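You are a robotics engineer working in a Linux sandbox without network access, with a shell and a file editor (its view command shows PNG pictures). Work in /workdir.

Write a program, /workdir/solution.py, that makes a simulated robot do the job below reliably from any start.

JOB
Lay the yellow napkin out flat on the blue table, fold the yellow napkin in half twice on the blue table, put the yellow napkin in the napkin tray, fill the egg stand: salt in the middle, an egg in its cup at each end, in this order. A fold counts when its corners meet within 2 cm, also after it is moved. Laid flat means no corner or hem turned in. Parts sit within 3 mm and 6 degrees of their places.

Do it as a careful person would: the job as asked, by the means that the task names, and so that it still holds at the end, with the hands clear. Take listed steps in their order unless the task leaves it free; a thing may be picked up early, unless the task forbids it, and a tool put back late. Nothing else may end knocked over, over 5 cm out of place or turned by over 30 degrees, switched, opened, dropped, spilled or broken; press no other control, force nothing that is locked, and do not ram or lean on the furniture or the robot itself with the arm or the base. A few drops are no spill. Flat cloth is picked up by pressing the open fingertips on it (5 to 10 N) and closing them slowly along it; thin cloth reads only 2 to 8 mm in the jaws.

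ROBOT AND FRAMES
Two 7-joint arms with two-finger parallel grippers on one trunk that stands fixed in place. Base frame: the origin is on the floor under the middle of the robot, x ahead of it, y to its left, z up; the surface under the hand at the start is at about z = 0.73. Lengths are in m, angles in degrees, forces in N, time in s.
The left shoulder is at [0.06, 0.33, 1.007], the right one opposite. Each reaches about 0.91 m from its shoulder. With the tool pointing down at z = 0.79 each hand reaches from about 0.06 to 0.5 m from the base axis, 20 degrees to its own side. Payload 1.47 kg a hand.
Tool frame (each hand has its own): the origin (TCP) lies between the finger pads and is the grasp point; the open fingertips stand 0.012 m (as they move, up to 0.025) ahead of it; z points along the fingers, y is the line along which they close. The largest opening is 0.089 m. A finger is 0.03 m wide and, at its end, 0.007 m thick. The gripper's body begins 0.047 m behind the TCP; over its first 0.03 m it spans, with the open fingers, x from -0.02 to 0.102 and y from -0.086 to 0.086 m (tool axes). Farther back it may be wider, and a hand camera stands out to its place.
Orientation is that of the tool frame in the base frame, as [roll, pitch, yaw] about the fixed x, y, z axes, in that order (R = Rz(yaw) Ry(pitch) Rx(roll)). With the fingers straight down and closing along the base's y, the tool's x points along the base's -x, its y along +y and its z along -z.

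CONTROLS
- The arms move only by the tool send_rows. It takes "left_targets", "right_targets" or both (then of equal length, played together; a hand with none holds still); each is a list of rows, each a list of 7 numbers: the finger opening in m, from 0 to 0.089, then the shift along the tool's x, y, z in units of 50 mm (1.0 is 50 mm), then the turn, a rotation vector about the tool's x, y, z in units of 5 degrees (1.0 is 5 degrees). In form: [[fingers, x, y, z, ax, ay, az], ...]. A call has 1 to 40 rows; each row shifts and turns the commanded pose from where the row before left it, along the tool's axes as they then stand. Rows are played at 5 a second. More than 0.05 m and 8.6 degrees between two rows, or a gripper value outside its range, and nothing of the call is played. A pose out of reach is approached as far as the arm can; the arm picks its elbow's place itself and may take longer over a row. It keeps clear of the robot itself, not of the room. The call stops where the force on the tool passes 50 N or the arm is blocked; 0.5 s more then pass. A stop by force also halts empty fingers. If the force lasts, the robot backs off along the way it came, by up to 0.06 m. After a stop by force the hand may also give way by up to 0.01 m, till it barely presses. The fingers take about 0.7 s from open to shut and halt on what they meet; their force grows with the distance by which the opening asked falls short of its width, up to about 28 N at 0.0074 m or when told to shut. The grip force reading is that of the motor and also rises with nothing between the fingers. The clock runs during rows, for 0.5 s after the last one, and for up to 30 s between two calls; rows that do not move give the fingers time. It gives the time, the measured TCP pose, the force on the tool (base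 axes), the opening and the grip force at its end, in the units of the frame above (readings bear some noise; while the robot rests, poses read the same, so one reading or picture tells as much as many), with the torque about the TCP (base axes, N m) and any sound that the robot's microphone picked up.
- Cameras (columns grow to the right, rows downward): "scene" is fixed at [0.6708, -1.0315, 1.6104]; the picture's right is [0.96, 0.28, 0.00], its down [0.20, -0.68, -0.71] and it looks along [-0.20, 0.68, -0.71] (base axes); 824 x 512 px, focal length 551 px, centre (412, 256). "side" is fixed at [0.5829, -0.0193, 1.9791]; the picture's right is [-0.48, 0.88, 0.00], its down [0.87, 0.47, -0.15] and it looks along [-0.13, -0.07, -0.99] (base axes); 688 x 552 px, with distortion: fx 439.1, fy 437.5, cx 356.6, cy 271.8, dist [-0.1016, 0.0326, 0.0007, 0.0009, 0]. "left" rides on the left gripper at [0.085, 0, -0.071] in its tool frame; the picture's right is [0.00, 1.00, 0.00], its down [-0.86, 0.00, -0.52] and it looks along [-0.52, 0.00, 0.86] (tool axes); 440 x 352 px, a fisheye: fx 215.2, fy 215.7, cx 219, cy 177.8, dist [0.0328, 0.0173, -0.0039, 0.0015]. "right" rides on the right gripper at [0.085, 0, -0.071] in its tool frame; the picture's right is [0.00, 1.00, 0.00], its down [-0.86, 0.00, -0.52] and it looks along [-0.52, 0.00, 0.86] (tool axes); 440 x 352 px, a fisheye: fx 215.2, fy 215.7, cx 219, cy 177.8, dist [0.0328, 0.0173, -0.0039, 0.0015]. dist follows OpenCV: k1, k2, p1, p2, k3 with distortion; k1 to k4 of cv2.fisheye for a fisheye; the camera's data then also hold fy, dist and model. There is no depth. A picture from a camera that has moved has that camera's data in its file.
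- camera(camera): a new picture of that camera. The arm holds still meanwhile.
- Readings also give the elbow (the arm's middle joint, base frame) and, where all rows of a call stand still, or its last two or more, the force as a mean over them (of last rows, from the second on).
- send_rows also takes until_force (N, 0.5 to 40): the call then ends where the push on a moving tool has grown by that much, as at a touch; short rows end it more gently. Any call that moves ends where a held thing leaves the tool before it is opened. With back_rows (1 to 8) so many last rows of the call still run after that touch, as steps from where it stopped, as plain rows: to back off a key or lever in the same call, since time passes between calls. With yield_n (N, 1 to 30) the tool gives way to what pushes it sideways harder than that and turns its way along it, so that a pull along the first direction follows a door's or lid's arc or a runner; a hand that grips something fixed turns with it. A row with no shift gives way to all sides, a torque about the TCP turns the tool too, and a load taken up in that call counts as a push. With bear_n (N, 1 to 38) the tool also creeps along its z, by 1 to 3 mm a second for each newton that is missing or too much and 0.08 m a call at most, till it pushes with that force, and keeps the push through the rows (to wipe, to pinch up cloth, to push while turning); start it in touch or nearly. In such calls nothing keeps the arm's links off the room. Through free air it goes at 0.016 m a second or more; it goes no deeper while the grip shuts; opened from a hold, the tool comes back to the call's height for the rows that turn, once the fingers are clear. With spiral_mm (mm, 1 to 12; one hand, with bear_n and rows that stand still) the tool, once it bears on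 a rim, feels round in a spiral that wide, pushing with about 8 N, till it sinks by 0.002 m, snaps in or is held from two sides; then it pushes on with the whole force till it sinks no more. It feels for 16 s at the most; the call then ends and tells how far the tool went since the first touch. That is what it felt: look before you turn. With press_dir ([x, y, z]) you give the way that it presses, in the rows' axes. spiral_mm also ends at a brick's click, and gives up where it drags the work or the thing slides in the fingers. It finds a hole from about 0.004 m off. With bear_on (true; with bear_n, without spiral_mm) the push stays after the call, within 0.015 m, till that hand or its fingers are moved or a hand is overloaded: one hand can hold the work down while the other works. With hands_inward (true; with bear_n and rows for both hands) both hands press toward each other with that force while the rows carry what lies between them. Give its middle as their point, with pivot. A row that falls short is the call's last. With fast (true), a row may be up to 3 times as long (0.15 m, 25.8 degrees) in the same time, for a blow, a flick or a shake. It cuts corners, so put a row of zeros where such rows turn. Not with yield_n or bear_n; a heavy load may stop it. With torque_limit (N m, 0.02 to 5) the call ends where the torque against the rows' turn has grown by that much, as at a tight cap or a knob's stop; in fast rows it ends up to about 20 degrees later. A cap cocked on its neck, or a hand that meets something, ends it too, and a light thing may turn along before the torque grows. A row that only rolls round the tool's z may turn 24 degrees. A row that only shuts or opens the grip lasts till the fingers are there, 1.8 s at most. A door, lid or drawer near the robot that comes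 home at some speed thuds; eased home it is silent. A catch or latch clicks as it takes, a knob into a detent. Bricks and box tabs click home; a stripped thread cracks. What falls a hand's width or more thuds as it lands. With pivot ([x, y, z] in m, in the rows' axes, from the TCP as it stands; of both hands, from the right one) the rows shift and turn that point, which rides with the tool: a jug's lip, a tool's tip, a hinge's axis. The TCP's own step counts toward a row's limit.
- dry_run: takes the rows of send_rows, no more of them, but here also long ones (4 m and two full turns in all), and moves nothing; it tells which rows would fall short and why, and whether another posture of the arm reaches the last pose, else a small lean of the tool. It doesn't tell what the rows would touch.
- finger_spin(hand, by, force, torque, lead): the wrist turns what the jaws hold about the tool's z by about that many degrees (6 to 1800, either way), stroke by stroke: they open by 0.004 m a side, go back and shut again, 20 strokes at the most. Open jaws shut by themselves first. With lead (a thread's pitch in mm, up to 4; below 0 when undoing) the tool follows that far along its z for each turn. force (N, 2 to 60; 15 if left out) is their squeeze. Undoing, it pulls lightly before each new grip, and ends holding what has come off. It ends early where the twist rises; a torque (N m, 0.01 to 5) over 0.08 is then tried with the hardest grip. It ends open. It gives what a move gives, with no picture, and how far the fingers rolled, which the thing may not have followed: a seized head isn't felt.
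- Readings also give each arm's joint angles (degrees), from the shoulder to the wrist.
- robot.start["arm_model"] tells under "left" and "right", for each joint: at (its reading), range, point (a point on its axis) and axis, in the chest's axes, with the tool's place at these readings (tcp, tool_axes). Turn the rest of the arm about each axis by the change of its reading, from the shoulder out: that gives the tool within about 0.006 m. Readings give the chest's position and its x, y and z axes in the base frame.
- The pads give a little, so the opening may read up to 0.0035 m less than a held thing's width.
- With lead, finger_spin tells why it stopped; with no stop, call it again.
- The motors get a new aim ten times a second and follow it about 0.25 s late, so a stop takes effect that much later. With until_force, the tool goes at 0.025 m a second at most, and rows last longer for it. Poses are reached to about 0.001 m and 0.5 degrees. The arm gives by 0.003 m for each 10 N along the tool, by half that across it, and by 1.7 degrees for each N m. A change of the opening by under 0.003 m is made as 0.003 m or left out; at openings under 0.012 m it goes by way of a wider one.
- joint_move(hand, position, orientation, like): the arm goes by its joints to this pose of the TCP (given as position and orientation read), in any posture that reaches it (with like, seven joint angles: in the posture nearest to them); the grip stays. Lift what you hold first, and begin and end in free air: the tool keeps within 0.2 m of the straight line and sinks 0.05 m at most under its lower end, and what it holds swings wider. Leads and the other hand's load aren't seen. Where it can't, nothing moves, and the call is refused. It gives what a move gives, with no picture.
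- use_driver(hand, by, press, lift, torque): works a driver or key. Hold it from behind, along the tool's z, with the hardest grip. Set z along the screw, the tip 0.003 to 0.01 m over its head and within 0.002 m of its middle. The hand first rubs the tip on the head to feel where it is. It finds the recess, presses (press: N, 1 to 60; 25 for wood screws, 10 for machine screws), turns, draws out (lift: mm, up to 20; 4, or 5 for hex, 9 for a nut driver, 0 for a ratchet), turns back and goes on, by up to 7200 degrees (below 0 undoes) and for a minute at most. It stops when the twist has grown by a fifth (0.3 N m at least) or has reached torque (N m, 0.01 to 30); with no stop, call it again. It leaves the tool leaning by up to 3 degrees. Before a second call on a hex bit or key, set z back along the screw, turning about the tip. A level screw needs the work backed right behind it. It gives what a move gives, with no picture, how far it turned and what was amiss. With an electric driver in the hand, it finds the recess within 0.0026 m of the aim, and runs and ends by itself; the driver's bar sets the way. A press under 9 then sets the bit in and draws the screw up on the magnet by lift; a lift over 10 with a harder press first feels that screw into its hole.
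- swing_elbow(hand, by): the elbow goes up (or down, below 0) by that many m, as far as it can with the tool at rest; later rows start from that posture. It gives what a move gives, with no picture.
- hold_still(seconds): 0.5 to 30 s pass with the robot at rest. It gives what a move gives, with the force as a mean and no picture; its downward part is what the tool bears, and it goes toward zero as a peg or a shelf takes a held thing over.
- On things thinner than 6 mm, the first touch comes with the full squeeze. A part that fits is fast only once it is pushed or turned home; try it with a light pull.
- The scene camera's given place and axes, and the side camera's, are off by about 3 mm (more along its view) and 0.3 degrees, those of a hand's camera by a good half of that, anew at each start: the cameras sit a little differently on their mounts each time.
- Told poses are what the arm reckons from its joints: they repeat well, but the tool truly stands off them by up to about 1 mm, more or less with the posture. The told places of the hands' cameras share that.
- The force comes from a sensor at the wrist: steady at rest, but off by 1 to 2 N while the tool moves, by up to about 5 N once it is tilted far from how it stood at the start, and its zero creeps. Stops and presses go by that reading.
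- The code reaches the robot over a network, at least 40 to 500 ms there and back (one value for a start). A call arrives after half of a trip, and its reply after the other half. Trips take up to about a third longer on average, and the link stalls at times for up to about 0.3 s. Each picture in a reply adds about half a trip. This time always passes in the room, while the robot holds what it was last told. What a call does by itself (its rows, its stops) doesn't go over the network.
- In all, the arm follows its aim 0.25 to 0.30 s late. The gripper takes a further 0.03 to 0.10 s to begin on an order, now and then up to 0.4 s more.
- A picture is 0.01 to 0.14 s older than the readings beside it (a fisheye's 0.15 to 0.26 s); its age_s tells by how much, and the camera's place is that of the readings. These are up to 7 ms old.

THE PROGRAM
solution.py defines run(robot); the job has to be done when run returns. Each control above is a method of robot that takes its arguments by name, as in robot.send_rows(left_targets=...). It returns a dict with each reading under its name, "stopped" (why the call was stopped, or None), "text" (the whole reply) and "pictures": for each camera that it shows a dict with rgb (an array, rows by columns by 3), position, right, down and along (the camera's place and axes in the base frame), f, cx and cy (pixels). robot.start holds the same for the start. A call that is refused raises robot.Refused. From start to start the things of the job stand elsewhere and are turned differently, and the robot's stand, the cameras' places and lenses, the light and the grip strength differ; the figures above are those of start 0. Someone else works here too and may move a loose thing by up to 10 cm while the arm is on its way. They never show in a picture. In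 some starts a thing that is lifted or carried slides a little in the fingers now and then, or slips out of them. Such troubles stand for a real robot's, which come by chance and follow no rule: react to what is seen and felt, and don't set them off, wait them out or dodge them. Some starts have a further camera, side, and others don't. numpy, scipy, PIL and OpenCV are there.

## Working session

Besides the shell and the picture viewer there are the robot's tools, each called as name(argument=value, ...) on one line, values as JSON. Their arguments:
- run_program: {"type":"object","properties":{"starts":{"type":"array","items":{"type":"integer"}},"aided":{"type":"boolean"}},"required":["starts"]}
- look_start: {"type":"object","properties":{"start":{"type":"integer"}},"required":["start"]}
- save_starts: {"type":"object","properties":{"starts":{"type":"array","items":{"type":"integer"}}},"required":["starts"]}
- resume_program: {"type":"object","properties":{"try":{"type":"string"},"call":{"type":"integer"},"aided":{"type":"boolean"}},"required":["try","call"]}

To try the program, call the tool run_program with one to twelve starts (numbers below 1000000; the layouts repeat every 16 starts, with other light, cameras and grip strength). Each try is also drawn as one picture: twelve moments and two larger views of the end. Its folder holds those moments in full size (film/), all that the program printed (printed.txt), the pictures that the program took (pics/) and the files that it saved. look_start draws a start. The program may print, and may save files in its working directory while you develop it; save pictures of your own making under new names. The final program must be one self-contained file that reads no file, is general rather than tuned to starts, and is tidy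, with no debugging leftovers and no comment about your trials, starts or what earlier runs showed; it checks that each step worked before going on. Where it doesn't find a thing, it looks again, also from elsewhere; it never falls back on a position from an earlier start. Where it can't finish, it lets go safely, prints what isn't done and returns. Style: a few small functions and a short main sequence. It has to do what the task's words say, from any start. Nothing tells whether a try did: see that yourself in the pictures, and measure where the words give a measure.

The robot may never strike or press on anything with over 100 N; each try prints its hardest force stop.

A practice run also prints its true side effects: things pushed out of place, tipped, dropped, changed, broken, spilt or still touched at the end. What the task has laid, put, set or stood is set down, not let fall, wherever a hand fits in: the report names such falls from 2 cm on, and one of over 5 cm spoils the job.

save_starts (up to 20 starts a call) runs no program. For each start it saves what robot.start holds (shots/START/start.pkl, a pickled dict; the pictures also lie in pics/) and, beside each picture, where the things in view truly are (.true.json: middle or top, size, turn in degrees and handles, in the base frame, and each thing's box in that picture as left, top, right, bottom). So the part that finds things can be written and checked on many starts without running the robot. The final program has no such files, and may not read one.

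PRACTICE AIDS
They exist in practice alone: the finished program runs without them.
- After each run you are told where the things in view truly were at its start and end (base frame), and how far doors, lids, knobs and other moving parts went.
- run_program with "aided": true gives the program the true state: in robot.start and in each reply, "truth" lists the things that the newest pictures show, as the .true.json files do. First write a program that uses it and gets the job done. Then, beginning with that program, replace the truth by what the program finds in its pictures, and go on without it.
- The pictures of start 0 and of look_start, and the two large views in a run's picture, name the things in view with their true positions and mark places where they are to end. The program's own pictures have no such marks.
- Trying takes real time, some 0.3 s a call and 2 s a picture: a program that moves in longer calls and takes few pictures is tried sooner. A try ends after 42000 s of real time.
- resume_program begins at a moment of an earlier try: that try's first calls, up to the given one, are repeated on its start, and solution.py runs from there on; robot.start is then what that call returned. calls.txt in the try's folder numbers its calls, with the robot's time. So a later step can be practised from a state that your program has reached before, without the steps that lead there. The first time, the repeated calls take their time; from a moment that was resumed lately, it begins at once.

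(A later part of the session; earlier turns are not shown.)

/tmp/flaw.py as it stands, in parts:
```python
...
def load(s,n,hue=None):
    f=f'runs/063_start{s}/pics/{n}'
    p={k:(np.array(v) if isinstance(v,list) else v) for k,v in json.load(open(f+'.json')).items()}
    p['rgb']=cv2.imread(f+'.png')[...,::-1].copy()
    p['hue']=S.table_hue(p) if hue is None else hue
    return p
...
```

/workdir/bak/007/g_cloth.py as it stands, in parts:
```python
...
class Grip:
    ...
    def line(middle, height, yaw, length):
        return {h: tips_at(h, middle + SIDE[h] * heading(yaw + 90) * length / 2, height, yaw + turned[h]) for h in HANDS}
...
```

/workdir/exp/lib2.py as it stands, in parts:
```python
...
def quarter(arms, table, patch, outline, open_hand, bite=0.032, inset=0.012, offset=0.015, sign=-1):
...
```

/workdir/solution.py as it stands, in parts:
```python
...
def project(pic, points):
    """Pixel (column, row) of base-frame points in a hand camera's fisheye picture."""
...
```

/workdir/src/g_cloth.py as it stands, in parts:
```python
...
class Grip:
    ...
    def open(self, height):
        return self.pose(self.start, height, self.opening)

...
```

```bash
cd /workdir && ls -ld --time-style=+%d_%H:%M runs/05[5-9]* runs/06* | awk '{print $6,$7}' | awk '{split($2,a,"_"); c[a[1]]++; t[a[1]]=t[a[1]] ? t[a[1]] : $1; l[a[1]]=$1} END{for(k in c) print k,c[k],t[k],l[k]}' | sort; ls -ld --time-style=+%d_%H:%M bak/* | tail -8; grep -n -A6 "def is_neat" src/*.py; grep -n -A12 "def in_tray\|def truth" src/y_debug.py | head -50; grep -i -H "flaw\|stagger\|neat" runs/06[0-2]*/printed.txt | cut -c1-200 | head -60; tail -30 runs/062_start214/printed.txt | cut -c1-200
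```

```text
runs/055 6 30_01:40 30_01:40
runs/056 2 30_01:43 30_01:45
runs/057 1 30_01:56 30_01:56
runs/058 12 30_03:29 30_04:40
runs/059 12 30_06:26 30_06:14
runs/060 12 30_09:10 30_09:00
runs/061 12 30_10:03 30_10:03
runs/062 12 30_11:32 30_11:34
runs/063 12 30_13:40 30_14:01
drwxr-xr-x 2 agent agent 4096 29_23:58 bak/053
drwxr-xr-x 2 agent agent 4096 30_02:01 bak/057
drwxr-xr-x 2 agent agent 4096 30_02:02 bak/058
drwxr-xr-x 2 agent agent 4096 30_07:43 bak/059src
drwxr-xr-x 2 agent agent 4096 30_07:46 bak/060
drwxr-xr-x 2 agent agent 4096 30_09:25 bak/061
drwxr-xr-x 2 agent agent 4096 30_10:20 bak/062
drwxr-xr-x 2 agent agent 4096 30_12:32 bak/063
src/h_fold.py:346:def is_neat(arms, outline):
src/h_fold.py-347-    """Whether the napkin looks truly folded twice, by its outline and by the edges of its layers."""
src/h_fold.py-348-    log('QUARTER', outline.misfit(2), outline.sides, outline.blunt)
src/h_fold.py-349-    flaw = outline.misfit(2) + (0.7 * stagger(arms, outline) if outline.misfit(2) < 0.03 else 0)
src/h_fold.py-350-    log('FLAW', flaw, 0.0235)
src/h_fold.py-351-    return flaw < 0.025
src/h_fold.py-352-
56:def truth(arms, tag):
57-    n = napkin(arms, True)
58-    if n:
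59-        c = np.array(n['own_corners'])
60-        log('TRUTH', tag, 'apart', round(1000 * spatial.distance.pdist(c).max()), n)
61-        return c
62-
63-
64:def in_tray(arms, yaw, seen=None):
65-    n = napkin(arms, True)
66-    t = arms.state.get('truth') or []
67-    t = [o for o in (t['things'] if isinstance(t, dict) else t) if o['name'] in ('tray', 'napkin tray')]
68-    if n and t:
69-        c, xy, a = np.array(n['own_corners']), np.array(t[0].get('centre', t[0].get('top')))[:2], t[0].get('turn', t[0].get('yaw', 0))
70-        d = yaw + 45 - (yaw - a) % 90
71-        q = np.c_[(c[:, :2] - xy) @ heading(d + np.array([-45, 45])) + 0.1165, c[:, 2] - 0.736]
72-        log('WALLS', round(1000 * spatial.distance.pdist(c).max()), np.round(q * 1000).astype(int).tolist(), 'top', n['top_z'], 'tray', xy, a, None if seen is None else (seen.xy - xy) * 1000)
73-
74-
75-def shot(arms, hand, tag):
76-    NOTES[0] += 1
The napkin is not done: late
```

```bash
cd /workdir; for b in 058 059 060 063; do ls -ld --time-style=+%H:%M runs/$b* | awk '{printf "%s %s | ", $7,$6}' | sed 's#runs/##g'; echo; done; ls -l --time-style=+%H:%M runs/063_start224 runs/063_start235 | head -20; for f in runs/05[4-9]*/printed.txt runs/06[0-2]*/printed.txt; do if grep -q "FLAW" $f; then echo "$f $(grep -h 'FLAW\|WALLS' $f | cut -c1-34 | tr '\n' ';')"; fi; done | head -70; cat runs/06[0-2]*/printed.txt | wc -l
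```

```text
058_start144 03:29 | 058_start145 04:03 | 058_start147 04:07 | 058_start148 03:08 | 058_start149 02:52 | 058_start151 03:02 | 058_start152 04:31 | 058_start154 04:09 | 058_start155 04:39 | 058_start156 03:54 | 058_start157 04:26 | 058_start159 04:40 | 
059_start160 06:26 | 059_start161 06:27 | 059_start162 06:13 | 059_start163 06:18 | 059_start165 06:17 | 059_start166 06:15 | 059_start167 06:16 | 059_start169 06:12 | 059_start170 06:19 | 059_start172 06:16 | 059_start174 06:23 | 059_start175 06:14 | 
060_start176 09:10 | 060_start178 09:08 | 060_start179 09:05 | 060_start180 09:02 | 060_start182 09:06 | 060_start184 09:19 | 060_start185 09:15 | 060_start187 09:19 | 060_start188 09:08 | 060_start189 09:00 | 060_start190 08:55 | 060_start191 09:00 | 
063_start224 13:40 | 063_start225 13:44 | 063_start226 13:42 | 063_start227 13:41 | 063_start228 13:35 | 063_start229 13:48 | 063_start230 14:15 | 063_start231 13:42 | 063_start232 13:31 | 063_start233 14:35 | 063_start234 13:50 | 063_start235 14:01 | 
runs/063_start224:
total 1708
-rw-r--r-- 1 agent agent    6111 00:00 calls.txt
drwxr-xr-x 2 agent agent    4096 13:40 film
-rw-r--r-- 1 agent agent 1630612 00:00 film.png
drwxr-xr-x 2 agent agent    4096 13:39 pics
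-rw-r--r-- 1 agent agent       0 12:35 printed.txt
-rw-r--r-- 1 agent agent   95935 12:35 solution.py

runs/063_start235:
total 1852
-rw-r--r-- 1 agent agent    7018 00:00 calls.txt
drwxr-xr-x 2 agent agent    4096 14:01 film
-rw-r--r-- 1 agent agent 1781452 00:00 film.png
drwxr-xr-x 2 agent agent    4096 13:59 pics
-rw-r--r-- 1 agent agent       0 12:35 printed.txt
-rw-r--r-- 1 agent agent   95935 12:35 solution.py
7
```

```bash
cd /workdir && ls runs/062_start214 runs/061_start* -d | head -3; ls runs/062_start214 runs/060_start176; sed -n 1,30p src/y_debug.py; grep -rl "FLAW" runs/05[7-9]* runs/06[0-2]* --include=*.txt --include=*.log | head -70; python3 - <<'E'
import pickle
try:
    d=pickle.load(open('v/quarter.pkl','rb')); print(type(d),len(d))
    x=next(iter(d.items())) if isinstance(d,dict) else d[0]; print(str(x)[:400])
except Exception as e: print(e)
E
```

```text
runs/061_start193
runs/061_start194
runs/061_start195
runs/060_start176:
calls.txt
close_24.png
close_40.png
film
film.png
log.txt
nap_03.png
nap_04.png
nap_05.png
nap_06.png
nap_07.png
nap_08.png
nap_09.png
nap_10.png
nap_11.png
nap_12.png
nap_13.png
nap_14.png
nap_17.png
nap_18.png
nap_19.png
nap_23.png
nap_25.png
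nap_26.png
nap_27.png
nap_28.png
nap_29.png
nap_30.png
nap_33.png
nap_34.png
nap_35.png
nap_39.png
peek_20_lift.png
peek_36_lift.png
pics
printed.txt
shot_15_afterleft.png
shot_16_afterright.png
shot_21_afterleft.png
shot_22_afterright.png
shot_31_afterleft.png
shot_32_afterright.png
shot_37_afterleft.png
shot_38_afterright.png
solution.py
thing_01.png
thing_02.png

runs/062_start214:
calls.txt
film
film.png
log.txt
nap_04.png
nap_05.png
nap_06.png
nap_07.png
nap_08.png
nap_09.png
nap_10.png
nap_11.png
nap_14.png
nap_15.png
nap_16.png
nap_20.png
peek_17_lift.png
pics
printed.txt
shot_12_afterleft.png
shot_13_afterright.png
shot_18_afterleft.png
shot_19_afterright.png
solution.py
thing_01.png
thing_02.png
thing_03.png
thing_21.png
thing_22.png
thing_23.png
thing_24.png
thing_25.png
thing_26.png
thing_27.png

# ---- debugging
ARMS = []
NOTES = [0]
RNG = []
LAST = []
LAST_TEXT = []


def log(*items):
    def short(v):
        if isinstance(v, (float, np.floating)):
            return f'{v:.3f}'
        if isinstance(v, np.ndarray):
            return str(np.round(v, 4).tolist())
        if isinstance(v, dict) and 'own_corners' in v:
            return f"own={v['own_corners']} top={v['top_z']} open={v['lies_open']}"
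        return v.split('; the commanded')[0][:200] if isinstance(v, str) else str(v)
    with open('log.txt', 'a') as f:
        f.write(f"{ARMS[0].state['time']:6.1f} " + ' '.join(short(v) for v in items) + '\n')


def napkin(arms, fresh=False):
    if fresh:
        arms.state.update(arms.robot.camera(camera='scene'))
    t = arms.state.get('truth') or []
    found = [o for o in (t['things'] if isinstance(t, dict) else t) if o['name'] == 'yellow napkin']
    return found[0] if found else None


runs/058_start144/log.txt
runs/058_start145/log.txt
runs/058_start147/log.txt
runs/058_start148/log.txt
runs/058_start149/log.txt
runs/058_start151/log.txt
runs/058_start152/log.txt
runs/058_start154/log.txt
runs/058_start155/log.txt
runs/058_start156/log.txt
runs/058_start157/log.txt
runs/058_start159/log.txt
runs/060_start176/log.txt
runs/060_start178/log.txt
runs/060_start179/log.txt
runs/060_start180/log.txt
runs/060_start182/log.txt
runs/060_start184/log.txt
runs/060_start185/log.txt
runs/060_start187/log.txt
runs/060_start190/log.txt
runs/060_start191/log.txt
runs/061_start193/log.txt
runs/061_start194/log.txt
runs/061_start195/log.txt
runs/061_start197/log.txt
runs/061_start198/log.txt
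runs/061_start200/log.txt
runs/061_start201/log.txt
runs/061_start202/log.txt
runs/061_start204/log.txt
runs/061_start206/log.txt
runs/061_start207/log.txt
runs/062_start208/log.txt
runs/062_start210/log.txt
runs/062_start215/log.txt
runs/062_start216/log.txt
runs/062_start217/log.txt
runs/062_start219/log.txt
runs/062_start221/log.txt
runs/062_start222/log.txt
runs/062_start223/log.txt
<class 'list'> 30
{'name': '048_80', 'over': {'position': array([ 0.4577, -0.3004,  1.1482]), 'right': array([-1.    , -0.0048,  0.0034]), 'down': array([-0.0023,  0.8551,  0.5186]), 'along': array([-0.0053,  0.5185, -0.8551]), 'f': 215.2, 'cx': 219.0, 'cy': 177.8, 'fy': 215.7, 'dist': array([ 0.0328,  0.0173, -0.0039,  0.0015]), 'model': 'fisheye', 'age_s': 0.178, 'rgb': array([[[0, 0, 0],
        [0, 0, 0],
     
```

```bash
cd /workdir; for f in runs/058*/log.txt runs/06[0-2]*/log.txt; do if grep -q FLAW $f; then echo "$(dirname $f | cut -c6-) $(grep -h 'FLAW\|WALLS\|TRUTH' $f | awk '$2=="FLAW"{printf "F%s ", $3*1000} $2=="WALLS"{printf "W%s ", $3} $2=="TRUTH"{for(i=3;i<8;i++) if($i=="apart") printf "%s=%s ", $3, $(i+1)}')"; fi; done | cut -c1-200
```

```text
058_start144 rough=463 smooth=467 rough=467 smooth=468 before=468 hung=457 look=349 released=331 slid=330 slid=321 before=321 shut=324 hung=333 look=109 released=9 close=9 F21 rough=461 smooth=461 bef
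058_start145 rough=465 smooth=466 before=466 hung=457 look=358 released=327 slid=328 slid=327 before=327 shut=318 hung=337 look=124 released=15 close=15 F17 rough=445 smooth=445 rough=445 smooth=451 s
058_start147 rough=467 smooth=472 slid=469 before=469 hung=452 look=345 released=333 slid=333 slid=323 before=323 shut=310 before=319 shut=314 hung=358 look=288 released=286 F1000 F1000 rough=470 smoo
058_start148 rough=466 smooth=465 rough=465 smooth=470 rough=470 smooth=467 before=467 hung=455 look=340 released=323 slid=321 slid=324 before=324 shut=313 hung=334 look=115 released=12 close=12 F10 s
058_start149 before=466 hung=446 look=351 released=334 slid=331 slid=330 before=330 shut=326 hung=327 look=95 released=14 close=14 F15 slid=12 lifted=12 stowed=15 W15 slid=13 W13 end=13 end=13 
058_start151 rough=463 smooth=473 rough=473 smooth=428 rough=461 smooth=463 rough=463 smooth=465 slid=463 before=463 hung=451 look=354 released=337 slid=333 slid=335 before=335 shut=335 before=335 shu
058_start152 rough=468 smooth=472 rough=474 smooth=475 rough=475 smooth=475 rough=464 smooth=466 rough=466 smooth=465 before=465 hung=456 look=349 released=332 F1000 rough=442 smooth=406 rough=441 smo
058_start154 rough=459 smooth=462 rough=462 smooth=463 rough=460 smooth=463 slid=459 before=459 hung=438 look=332 released=321 slid=319 slid=318 before=318 shut=311 hung=322 look=108 released=40 close
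058_start155 rough=469 smooth=471 before=471 hung=454 look=344 released=335 slid=334 slid=334 before=334 shut=325 hung=330 look=103 released=12 close=12 F19 slid=461 before=461 hung=455 look=353 relea
058_start156 rough=452 smooth=465 rough=469 smooth=469 before=469 hung=467 look=353 released=332 slid=331 slid=334 before=334 shut=320 hung=335 look=118 released=33 close=33 F26 before=465 hung=443 lo
058_start157 rough=467 smooth=466 slid=467 before=467 hung=453 look=356 released=332 slid=330 slid=328 before=328 shut=324 hung=334 look=113 released=16 close=16 F18 rough=464 smooth=467 rough=467 smo
058_start159 rough=463 smooth=465 slid=463 before=463 hung=449 look=350 released=326 slid=326 slid=323 before=323 shut=301 hung=321 look=115 released=23 close=23 F33 rough=468 smooth=472 slid=472 befo
060_start176 rough=467 smooth=433 rough=463 smooth=468 curl=468 rough=472 smooth=472 curl=472 slid=471 before=471 hung=454 early=399 look=352 released=327 slid=327 slid=329 before=329 shut=325 hung=32
060_start178 rough=467 smooth=469 rough=469 smooth=469 curl=469 before=469 hung=448 early=397 look=357 released=334 slid=333 slid=328 before=328 shut=316 hung=330 look=112 released=38 close=38 F14 rou
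060_start179 curl=470 before=470 hung=456 early=400 look=356 released=332 slid=331 slid=326 before=326 shut=326 before=327 shut=328 hung=329 look=101 released=39 close=39 F19 F151 end=441 
060_start180 rough=462 smooth=472 rough=461 smooth=476 rough=476 smooth=470 rough=462 smooth=471 curl=471 curl=465 before=465 hung=438 early=393 look=350 released=335 slid=335 slid=338 before=338 shut
060_start182 rough=455 smooth=469 rough=469 smooth=469 curl=469 before=469 hung=453 early=395 look=356 released=334 slid=331 slid=326 before=326 shut=326 hung=337 look=119 released=25 close=25 F5 roug
060_start184 rough=462 smooth=463 curl=463 before=463 hung=446 early=388 look=352 released=331 slid=333 slid=321 before=321 shut=323 hung=319 look=99 released=33 close=33 F12 rough=466 smooth=471 curl
060_start185 rough=464 smooth=456 rough=456 smooth=465 curl=465 rough=458 smooth=465 curl=465 slid=464 before=464 hung=454 early=388 look=345 released=328 slid=330 slid=332 before=332 shut=323 hung=33
060_start187 curl=468 slid=469 before=469 hung=456 early=391 look=352 released=327 slid=326 slid=327 before=327 shut=320 hung=336 look=108 released=46 close=46 F16 rough=460 smooth=466 rough=466 smoot
060_start190 rough=468 smooth=470 curl=467 before=467 hung=456 early=395 look=349 released=334 slid=332 slid=330 before=330 shut=328 hung=330 look=110 released=24 close=24 F9 rough=454 smooth=464 curl
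060_start191 rough=465 smooth=467 curl=467 before=467 hung=447 early=385 look=351 released=333 slid=333 slid=328 before=328 shut=326 hung=328 look=111 released=46 close=46 F27 rough=464 smooth=464 cur
061_start193 rough=453 smooth=466 before=466 hung=442 early=401 look=353 released=324 slid=323 slid=328 before=328 shut=320 hung=331 look=103 released=13 close=13 F15 end=13 
061_start194 rough=466 smooth=468 slid=467 before=467 hung=465 early=406 look=360 released=329 slid=330 slid=331 before=331 shut=318 hung=337 look=116 released=21 close=21 F17 end=21 
061_start195 rough=461 smooth=468 slid=466 before=466 hung=448 early=392 look=356 released=333 slid=334 slid=335 before=335 shut=317 hung=347 look=127 released=63 close=63 F37 end=63 
061_start197 before=456 hung=447 early=390 look=355 released=331 slid=327 slid=333 before=333 shut=319 hung=332 look=122 released=21 close=21 F16 end=21 
061_start198 rough=460 smooth=465 slid=474 before=474 hung=455 early=399 look=359 released=331 slid=329 slid=323 before=323 shut=321 hung=332 look=99 released=22 close=22 F22 end=22 
061_start200 rough=462 smooth=471 rough=471 smooth=471 rough=468 smooth=471 before=471 hung=451 early=395 look=354 released=333 slid=332 slid=328 before=328 shut=325 hung=332 look=108 released=26 clos
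061_start201 rough=461 smooth=469 slid=467 before=467 hung=451 early=406 look=358 released=331 slid=332 slid=333 before=333 shut=326 hung=329 look=110 released=12 close=12 F16 end=12 
061_start202 rough=468 smooth=469 rough=469 smooth=469 slid=467 before=467 hung=452 early=397 look=361 released=334 slid=331 slid=333 before=333 shut=324 hung=332 look=104 released=14 close=14 F11 end
061_start204 before=464 hung=465 early=409 look=357 released=332 slid=329 slid=329 before=329 shut=316 hung=380 look=193 released=193 F32 end=193 
061_start206 before=461 hung=446 early=403 look=356 released=330 slid=332 slid=329 before=329 shut=325 hung=333 look=97 released=15 close=15 F7 end=15 
061_start207 rough=460 smooth=462 rough=462 smooth=462 before=462 hung=451 early=393 look=359 released=332 slid=328 slid=334 before=334 shut=325 hung=334 look=117 released=20 close=20 F14 end=20 
062_start208 rough=463 smooth=470 rough=470 smooth=470 before=470 hung=453 early=393 look=359 released=332 slid=331 slid=329 before=329 shut=324 hung=328 look=103 released=16 close=16 F9 slid=16 lifte
062_start210 rough=461 smooth=466 slid=468 before=468 hung=452 early=395 look=363 released=336 slid=339 slid=333 before=333 shut=328 hung=332 look=101 released=30 close=30 F21 slid=30 lifted=29 stowed
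062_start215 rough=463 smooth=463 rough=463 smooth=467 before=467 hung=448 early=398 look=358 released=331 slid=330 slid=333 before=333 shut=326 hung=333 look=106 released=24 close=24 F15 slid=24 lift
062_start216 before=471 hung=453 early=397 look=359 released=332 slid=333 slid=331 before=331 shut=314 hung=340 look=109 released=31 close=31 F22 slid=31 lifted=28 stowed=24 slid=22 W22 slid=15 W15 en
062_start217 rough=468 smooth=471 before=468 hung=455 early=390 look=354 released=334 slid=333 slid=330 before=330 shut=330 hung=333 look=115 released=23 close=23 F17 slid=24 lifted=23 stowed=21 W21 s
062_start219 rough=467 smooth=473 rough=473 smooth=473 before=473 hung=451 early=337 look=258 released=151 F72 end=151 end=151 
062_start221 slid=466 before=466 hung=456 early=399 look=359 released=333 slid=332 slid=333 before=333 shut=321 hung=326 look=104 released=9 close=9 F19 slid=11 lifted=10 stowed=9 slid=10 W10 slid=9 W
062_start222 rough=462 smooth=464 rough=464 smooth=463 before=468 hung=453 early=398 look=355 released=329 slid=329 slid=329 before=329 shut=325 hung=324 look=105 released=19 close=19 F18 slid=19 lift
062_start223 rough=462 smooth=465 rough=465 smooth=440 before=462 hung=451 early=390 look=357 released=328 slid=329 slid=331 before=331 shut=322 hung=320 look=107 released=11 close=11 F24 slid=11 lift
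```

```bash
cd /workdir && python3 - <<'E'
import glob,re
for f in sorted(glob.glob('runs/06[12]*/log.txt')):
    seq=[]
    for l in open(f):
        w=l.split()
        if len(w)>2 and w[1]=='FLAW': seq.append('F%.1f'%(float(w[2])*1000))
        m=re.search(r'TRUTH (close|end) apart (\d+)',l)
        if m: seq.append(f'{m[1]}={m[2]}')
    if any(s[0]=='F' for s in seq): print(f[5:17],' '.join(seq))
E
```

```text
061_start193 close=13 F15.0 end=13
061_start194 close=21 F17.0 end=21
061_start195 close=63 F37.0 end=63
061_start197 close=21 F16.0 end=21
061_start198 close=22 F22.0 end=22
061_start200 close=26 F33.0 end=26
061_start201 close=12 F16.0 end=12
061_start202 close=14 F11.0 end=14
061_start204 F32.0 end=193
061_start206 close=15 F7.0 end=15
061_start207 close=20 F14.0 end=20
062_start208 close=16 F9.0 end=17 end=17
062_start210 close=30 F21.0 end=35 end=35
062_start215 close=24 F15.0 end=8 end=8
062_start216 close=31 F22.0 end=15 end=15
062_start217 close=23 F17.0 end=20 end=20
062_start219 F72.0 end=151 end=151
062_start221 close=9 F19.0 end=9 end=9
062_start222 close=19 F18.0 end=17 end=17
062_start223 close=11 F24.0 end=17 end=17
```

```bash
cd /workdir && python3 - <<'E'
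import sys; sys.path.insert(0,'/workdir')
import json, numpy as np, cv2
import solution as S
def load(n):
    f=f'runs/063_start234/pics/{n}'
    p={k:(np.array(v) if isinstance(v,list) else v) for k,v in json.load(open(f+'.json')).items()}
    p['bgr']=cv2.imread(f+'.png'); return p
c=load('219_left')['position'][:2]+(-0.02,0.14)
xy=c+0.001*(np.moveaxis(np.indices((300,300)),0,-1)-150)[::-1,::-1]
tiles=[]
for n in ('026_right','135_right','173_right','216_right'):
    p=load(n); uv=S.project(p,np.dstack([xy,np.full((300,300),0.75)])).astype(np.float32)
    im=cv2.resize(cv2.remap(p['bgr'],uv,None,cv2.INTER_CUBIC),None,fx=1.4,fy=1.4)
    for k in range(0,420,70): cv2.line(im,(k,0),(k,420),(255,255,255),1); cv2.line(im,(0,k),(420,k),(255,255,255),1)
    cv2.putText(im,n,(4,18),0,0.6,(0,0,255),2); tiles.append(im)
cv2.imwrite('v/holder.jpg',np.hstack(tiles))
E
cmp solution.py runs/063_start224/solution.py && echo unchanged
```

```text
unchanged
```

View /workdir/v/holder.jpg

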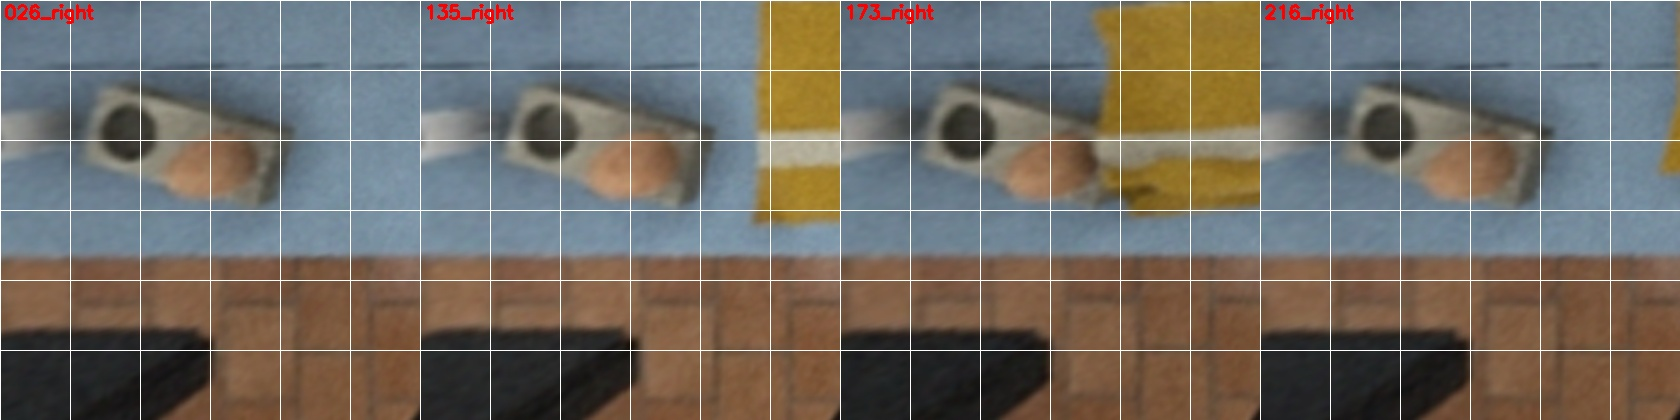

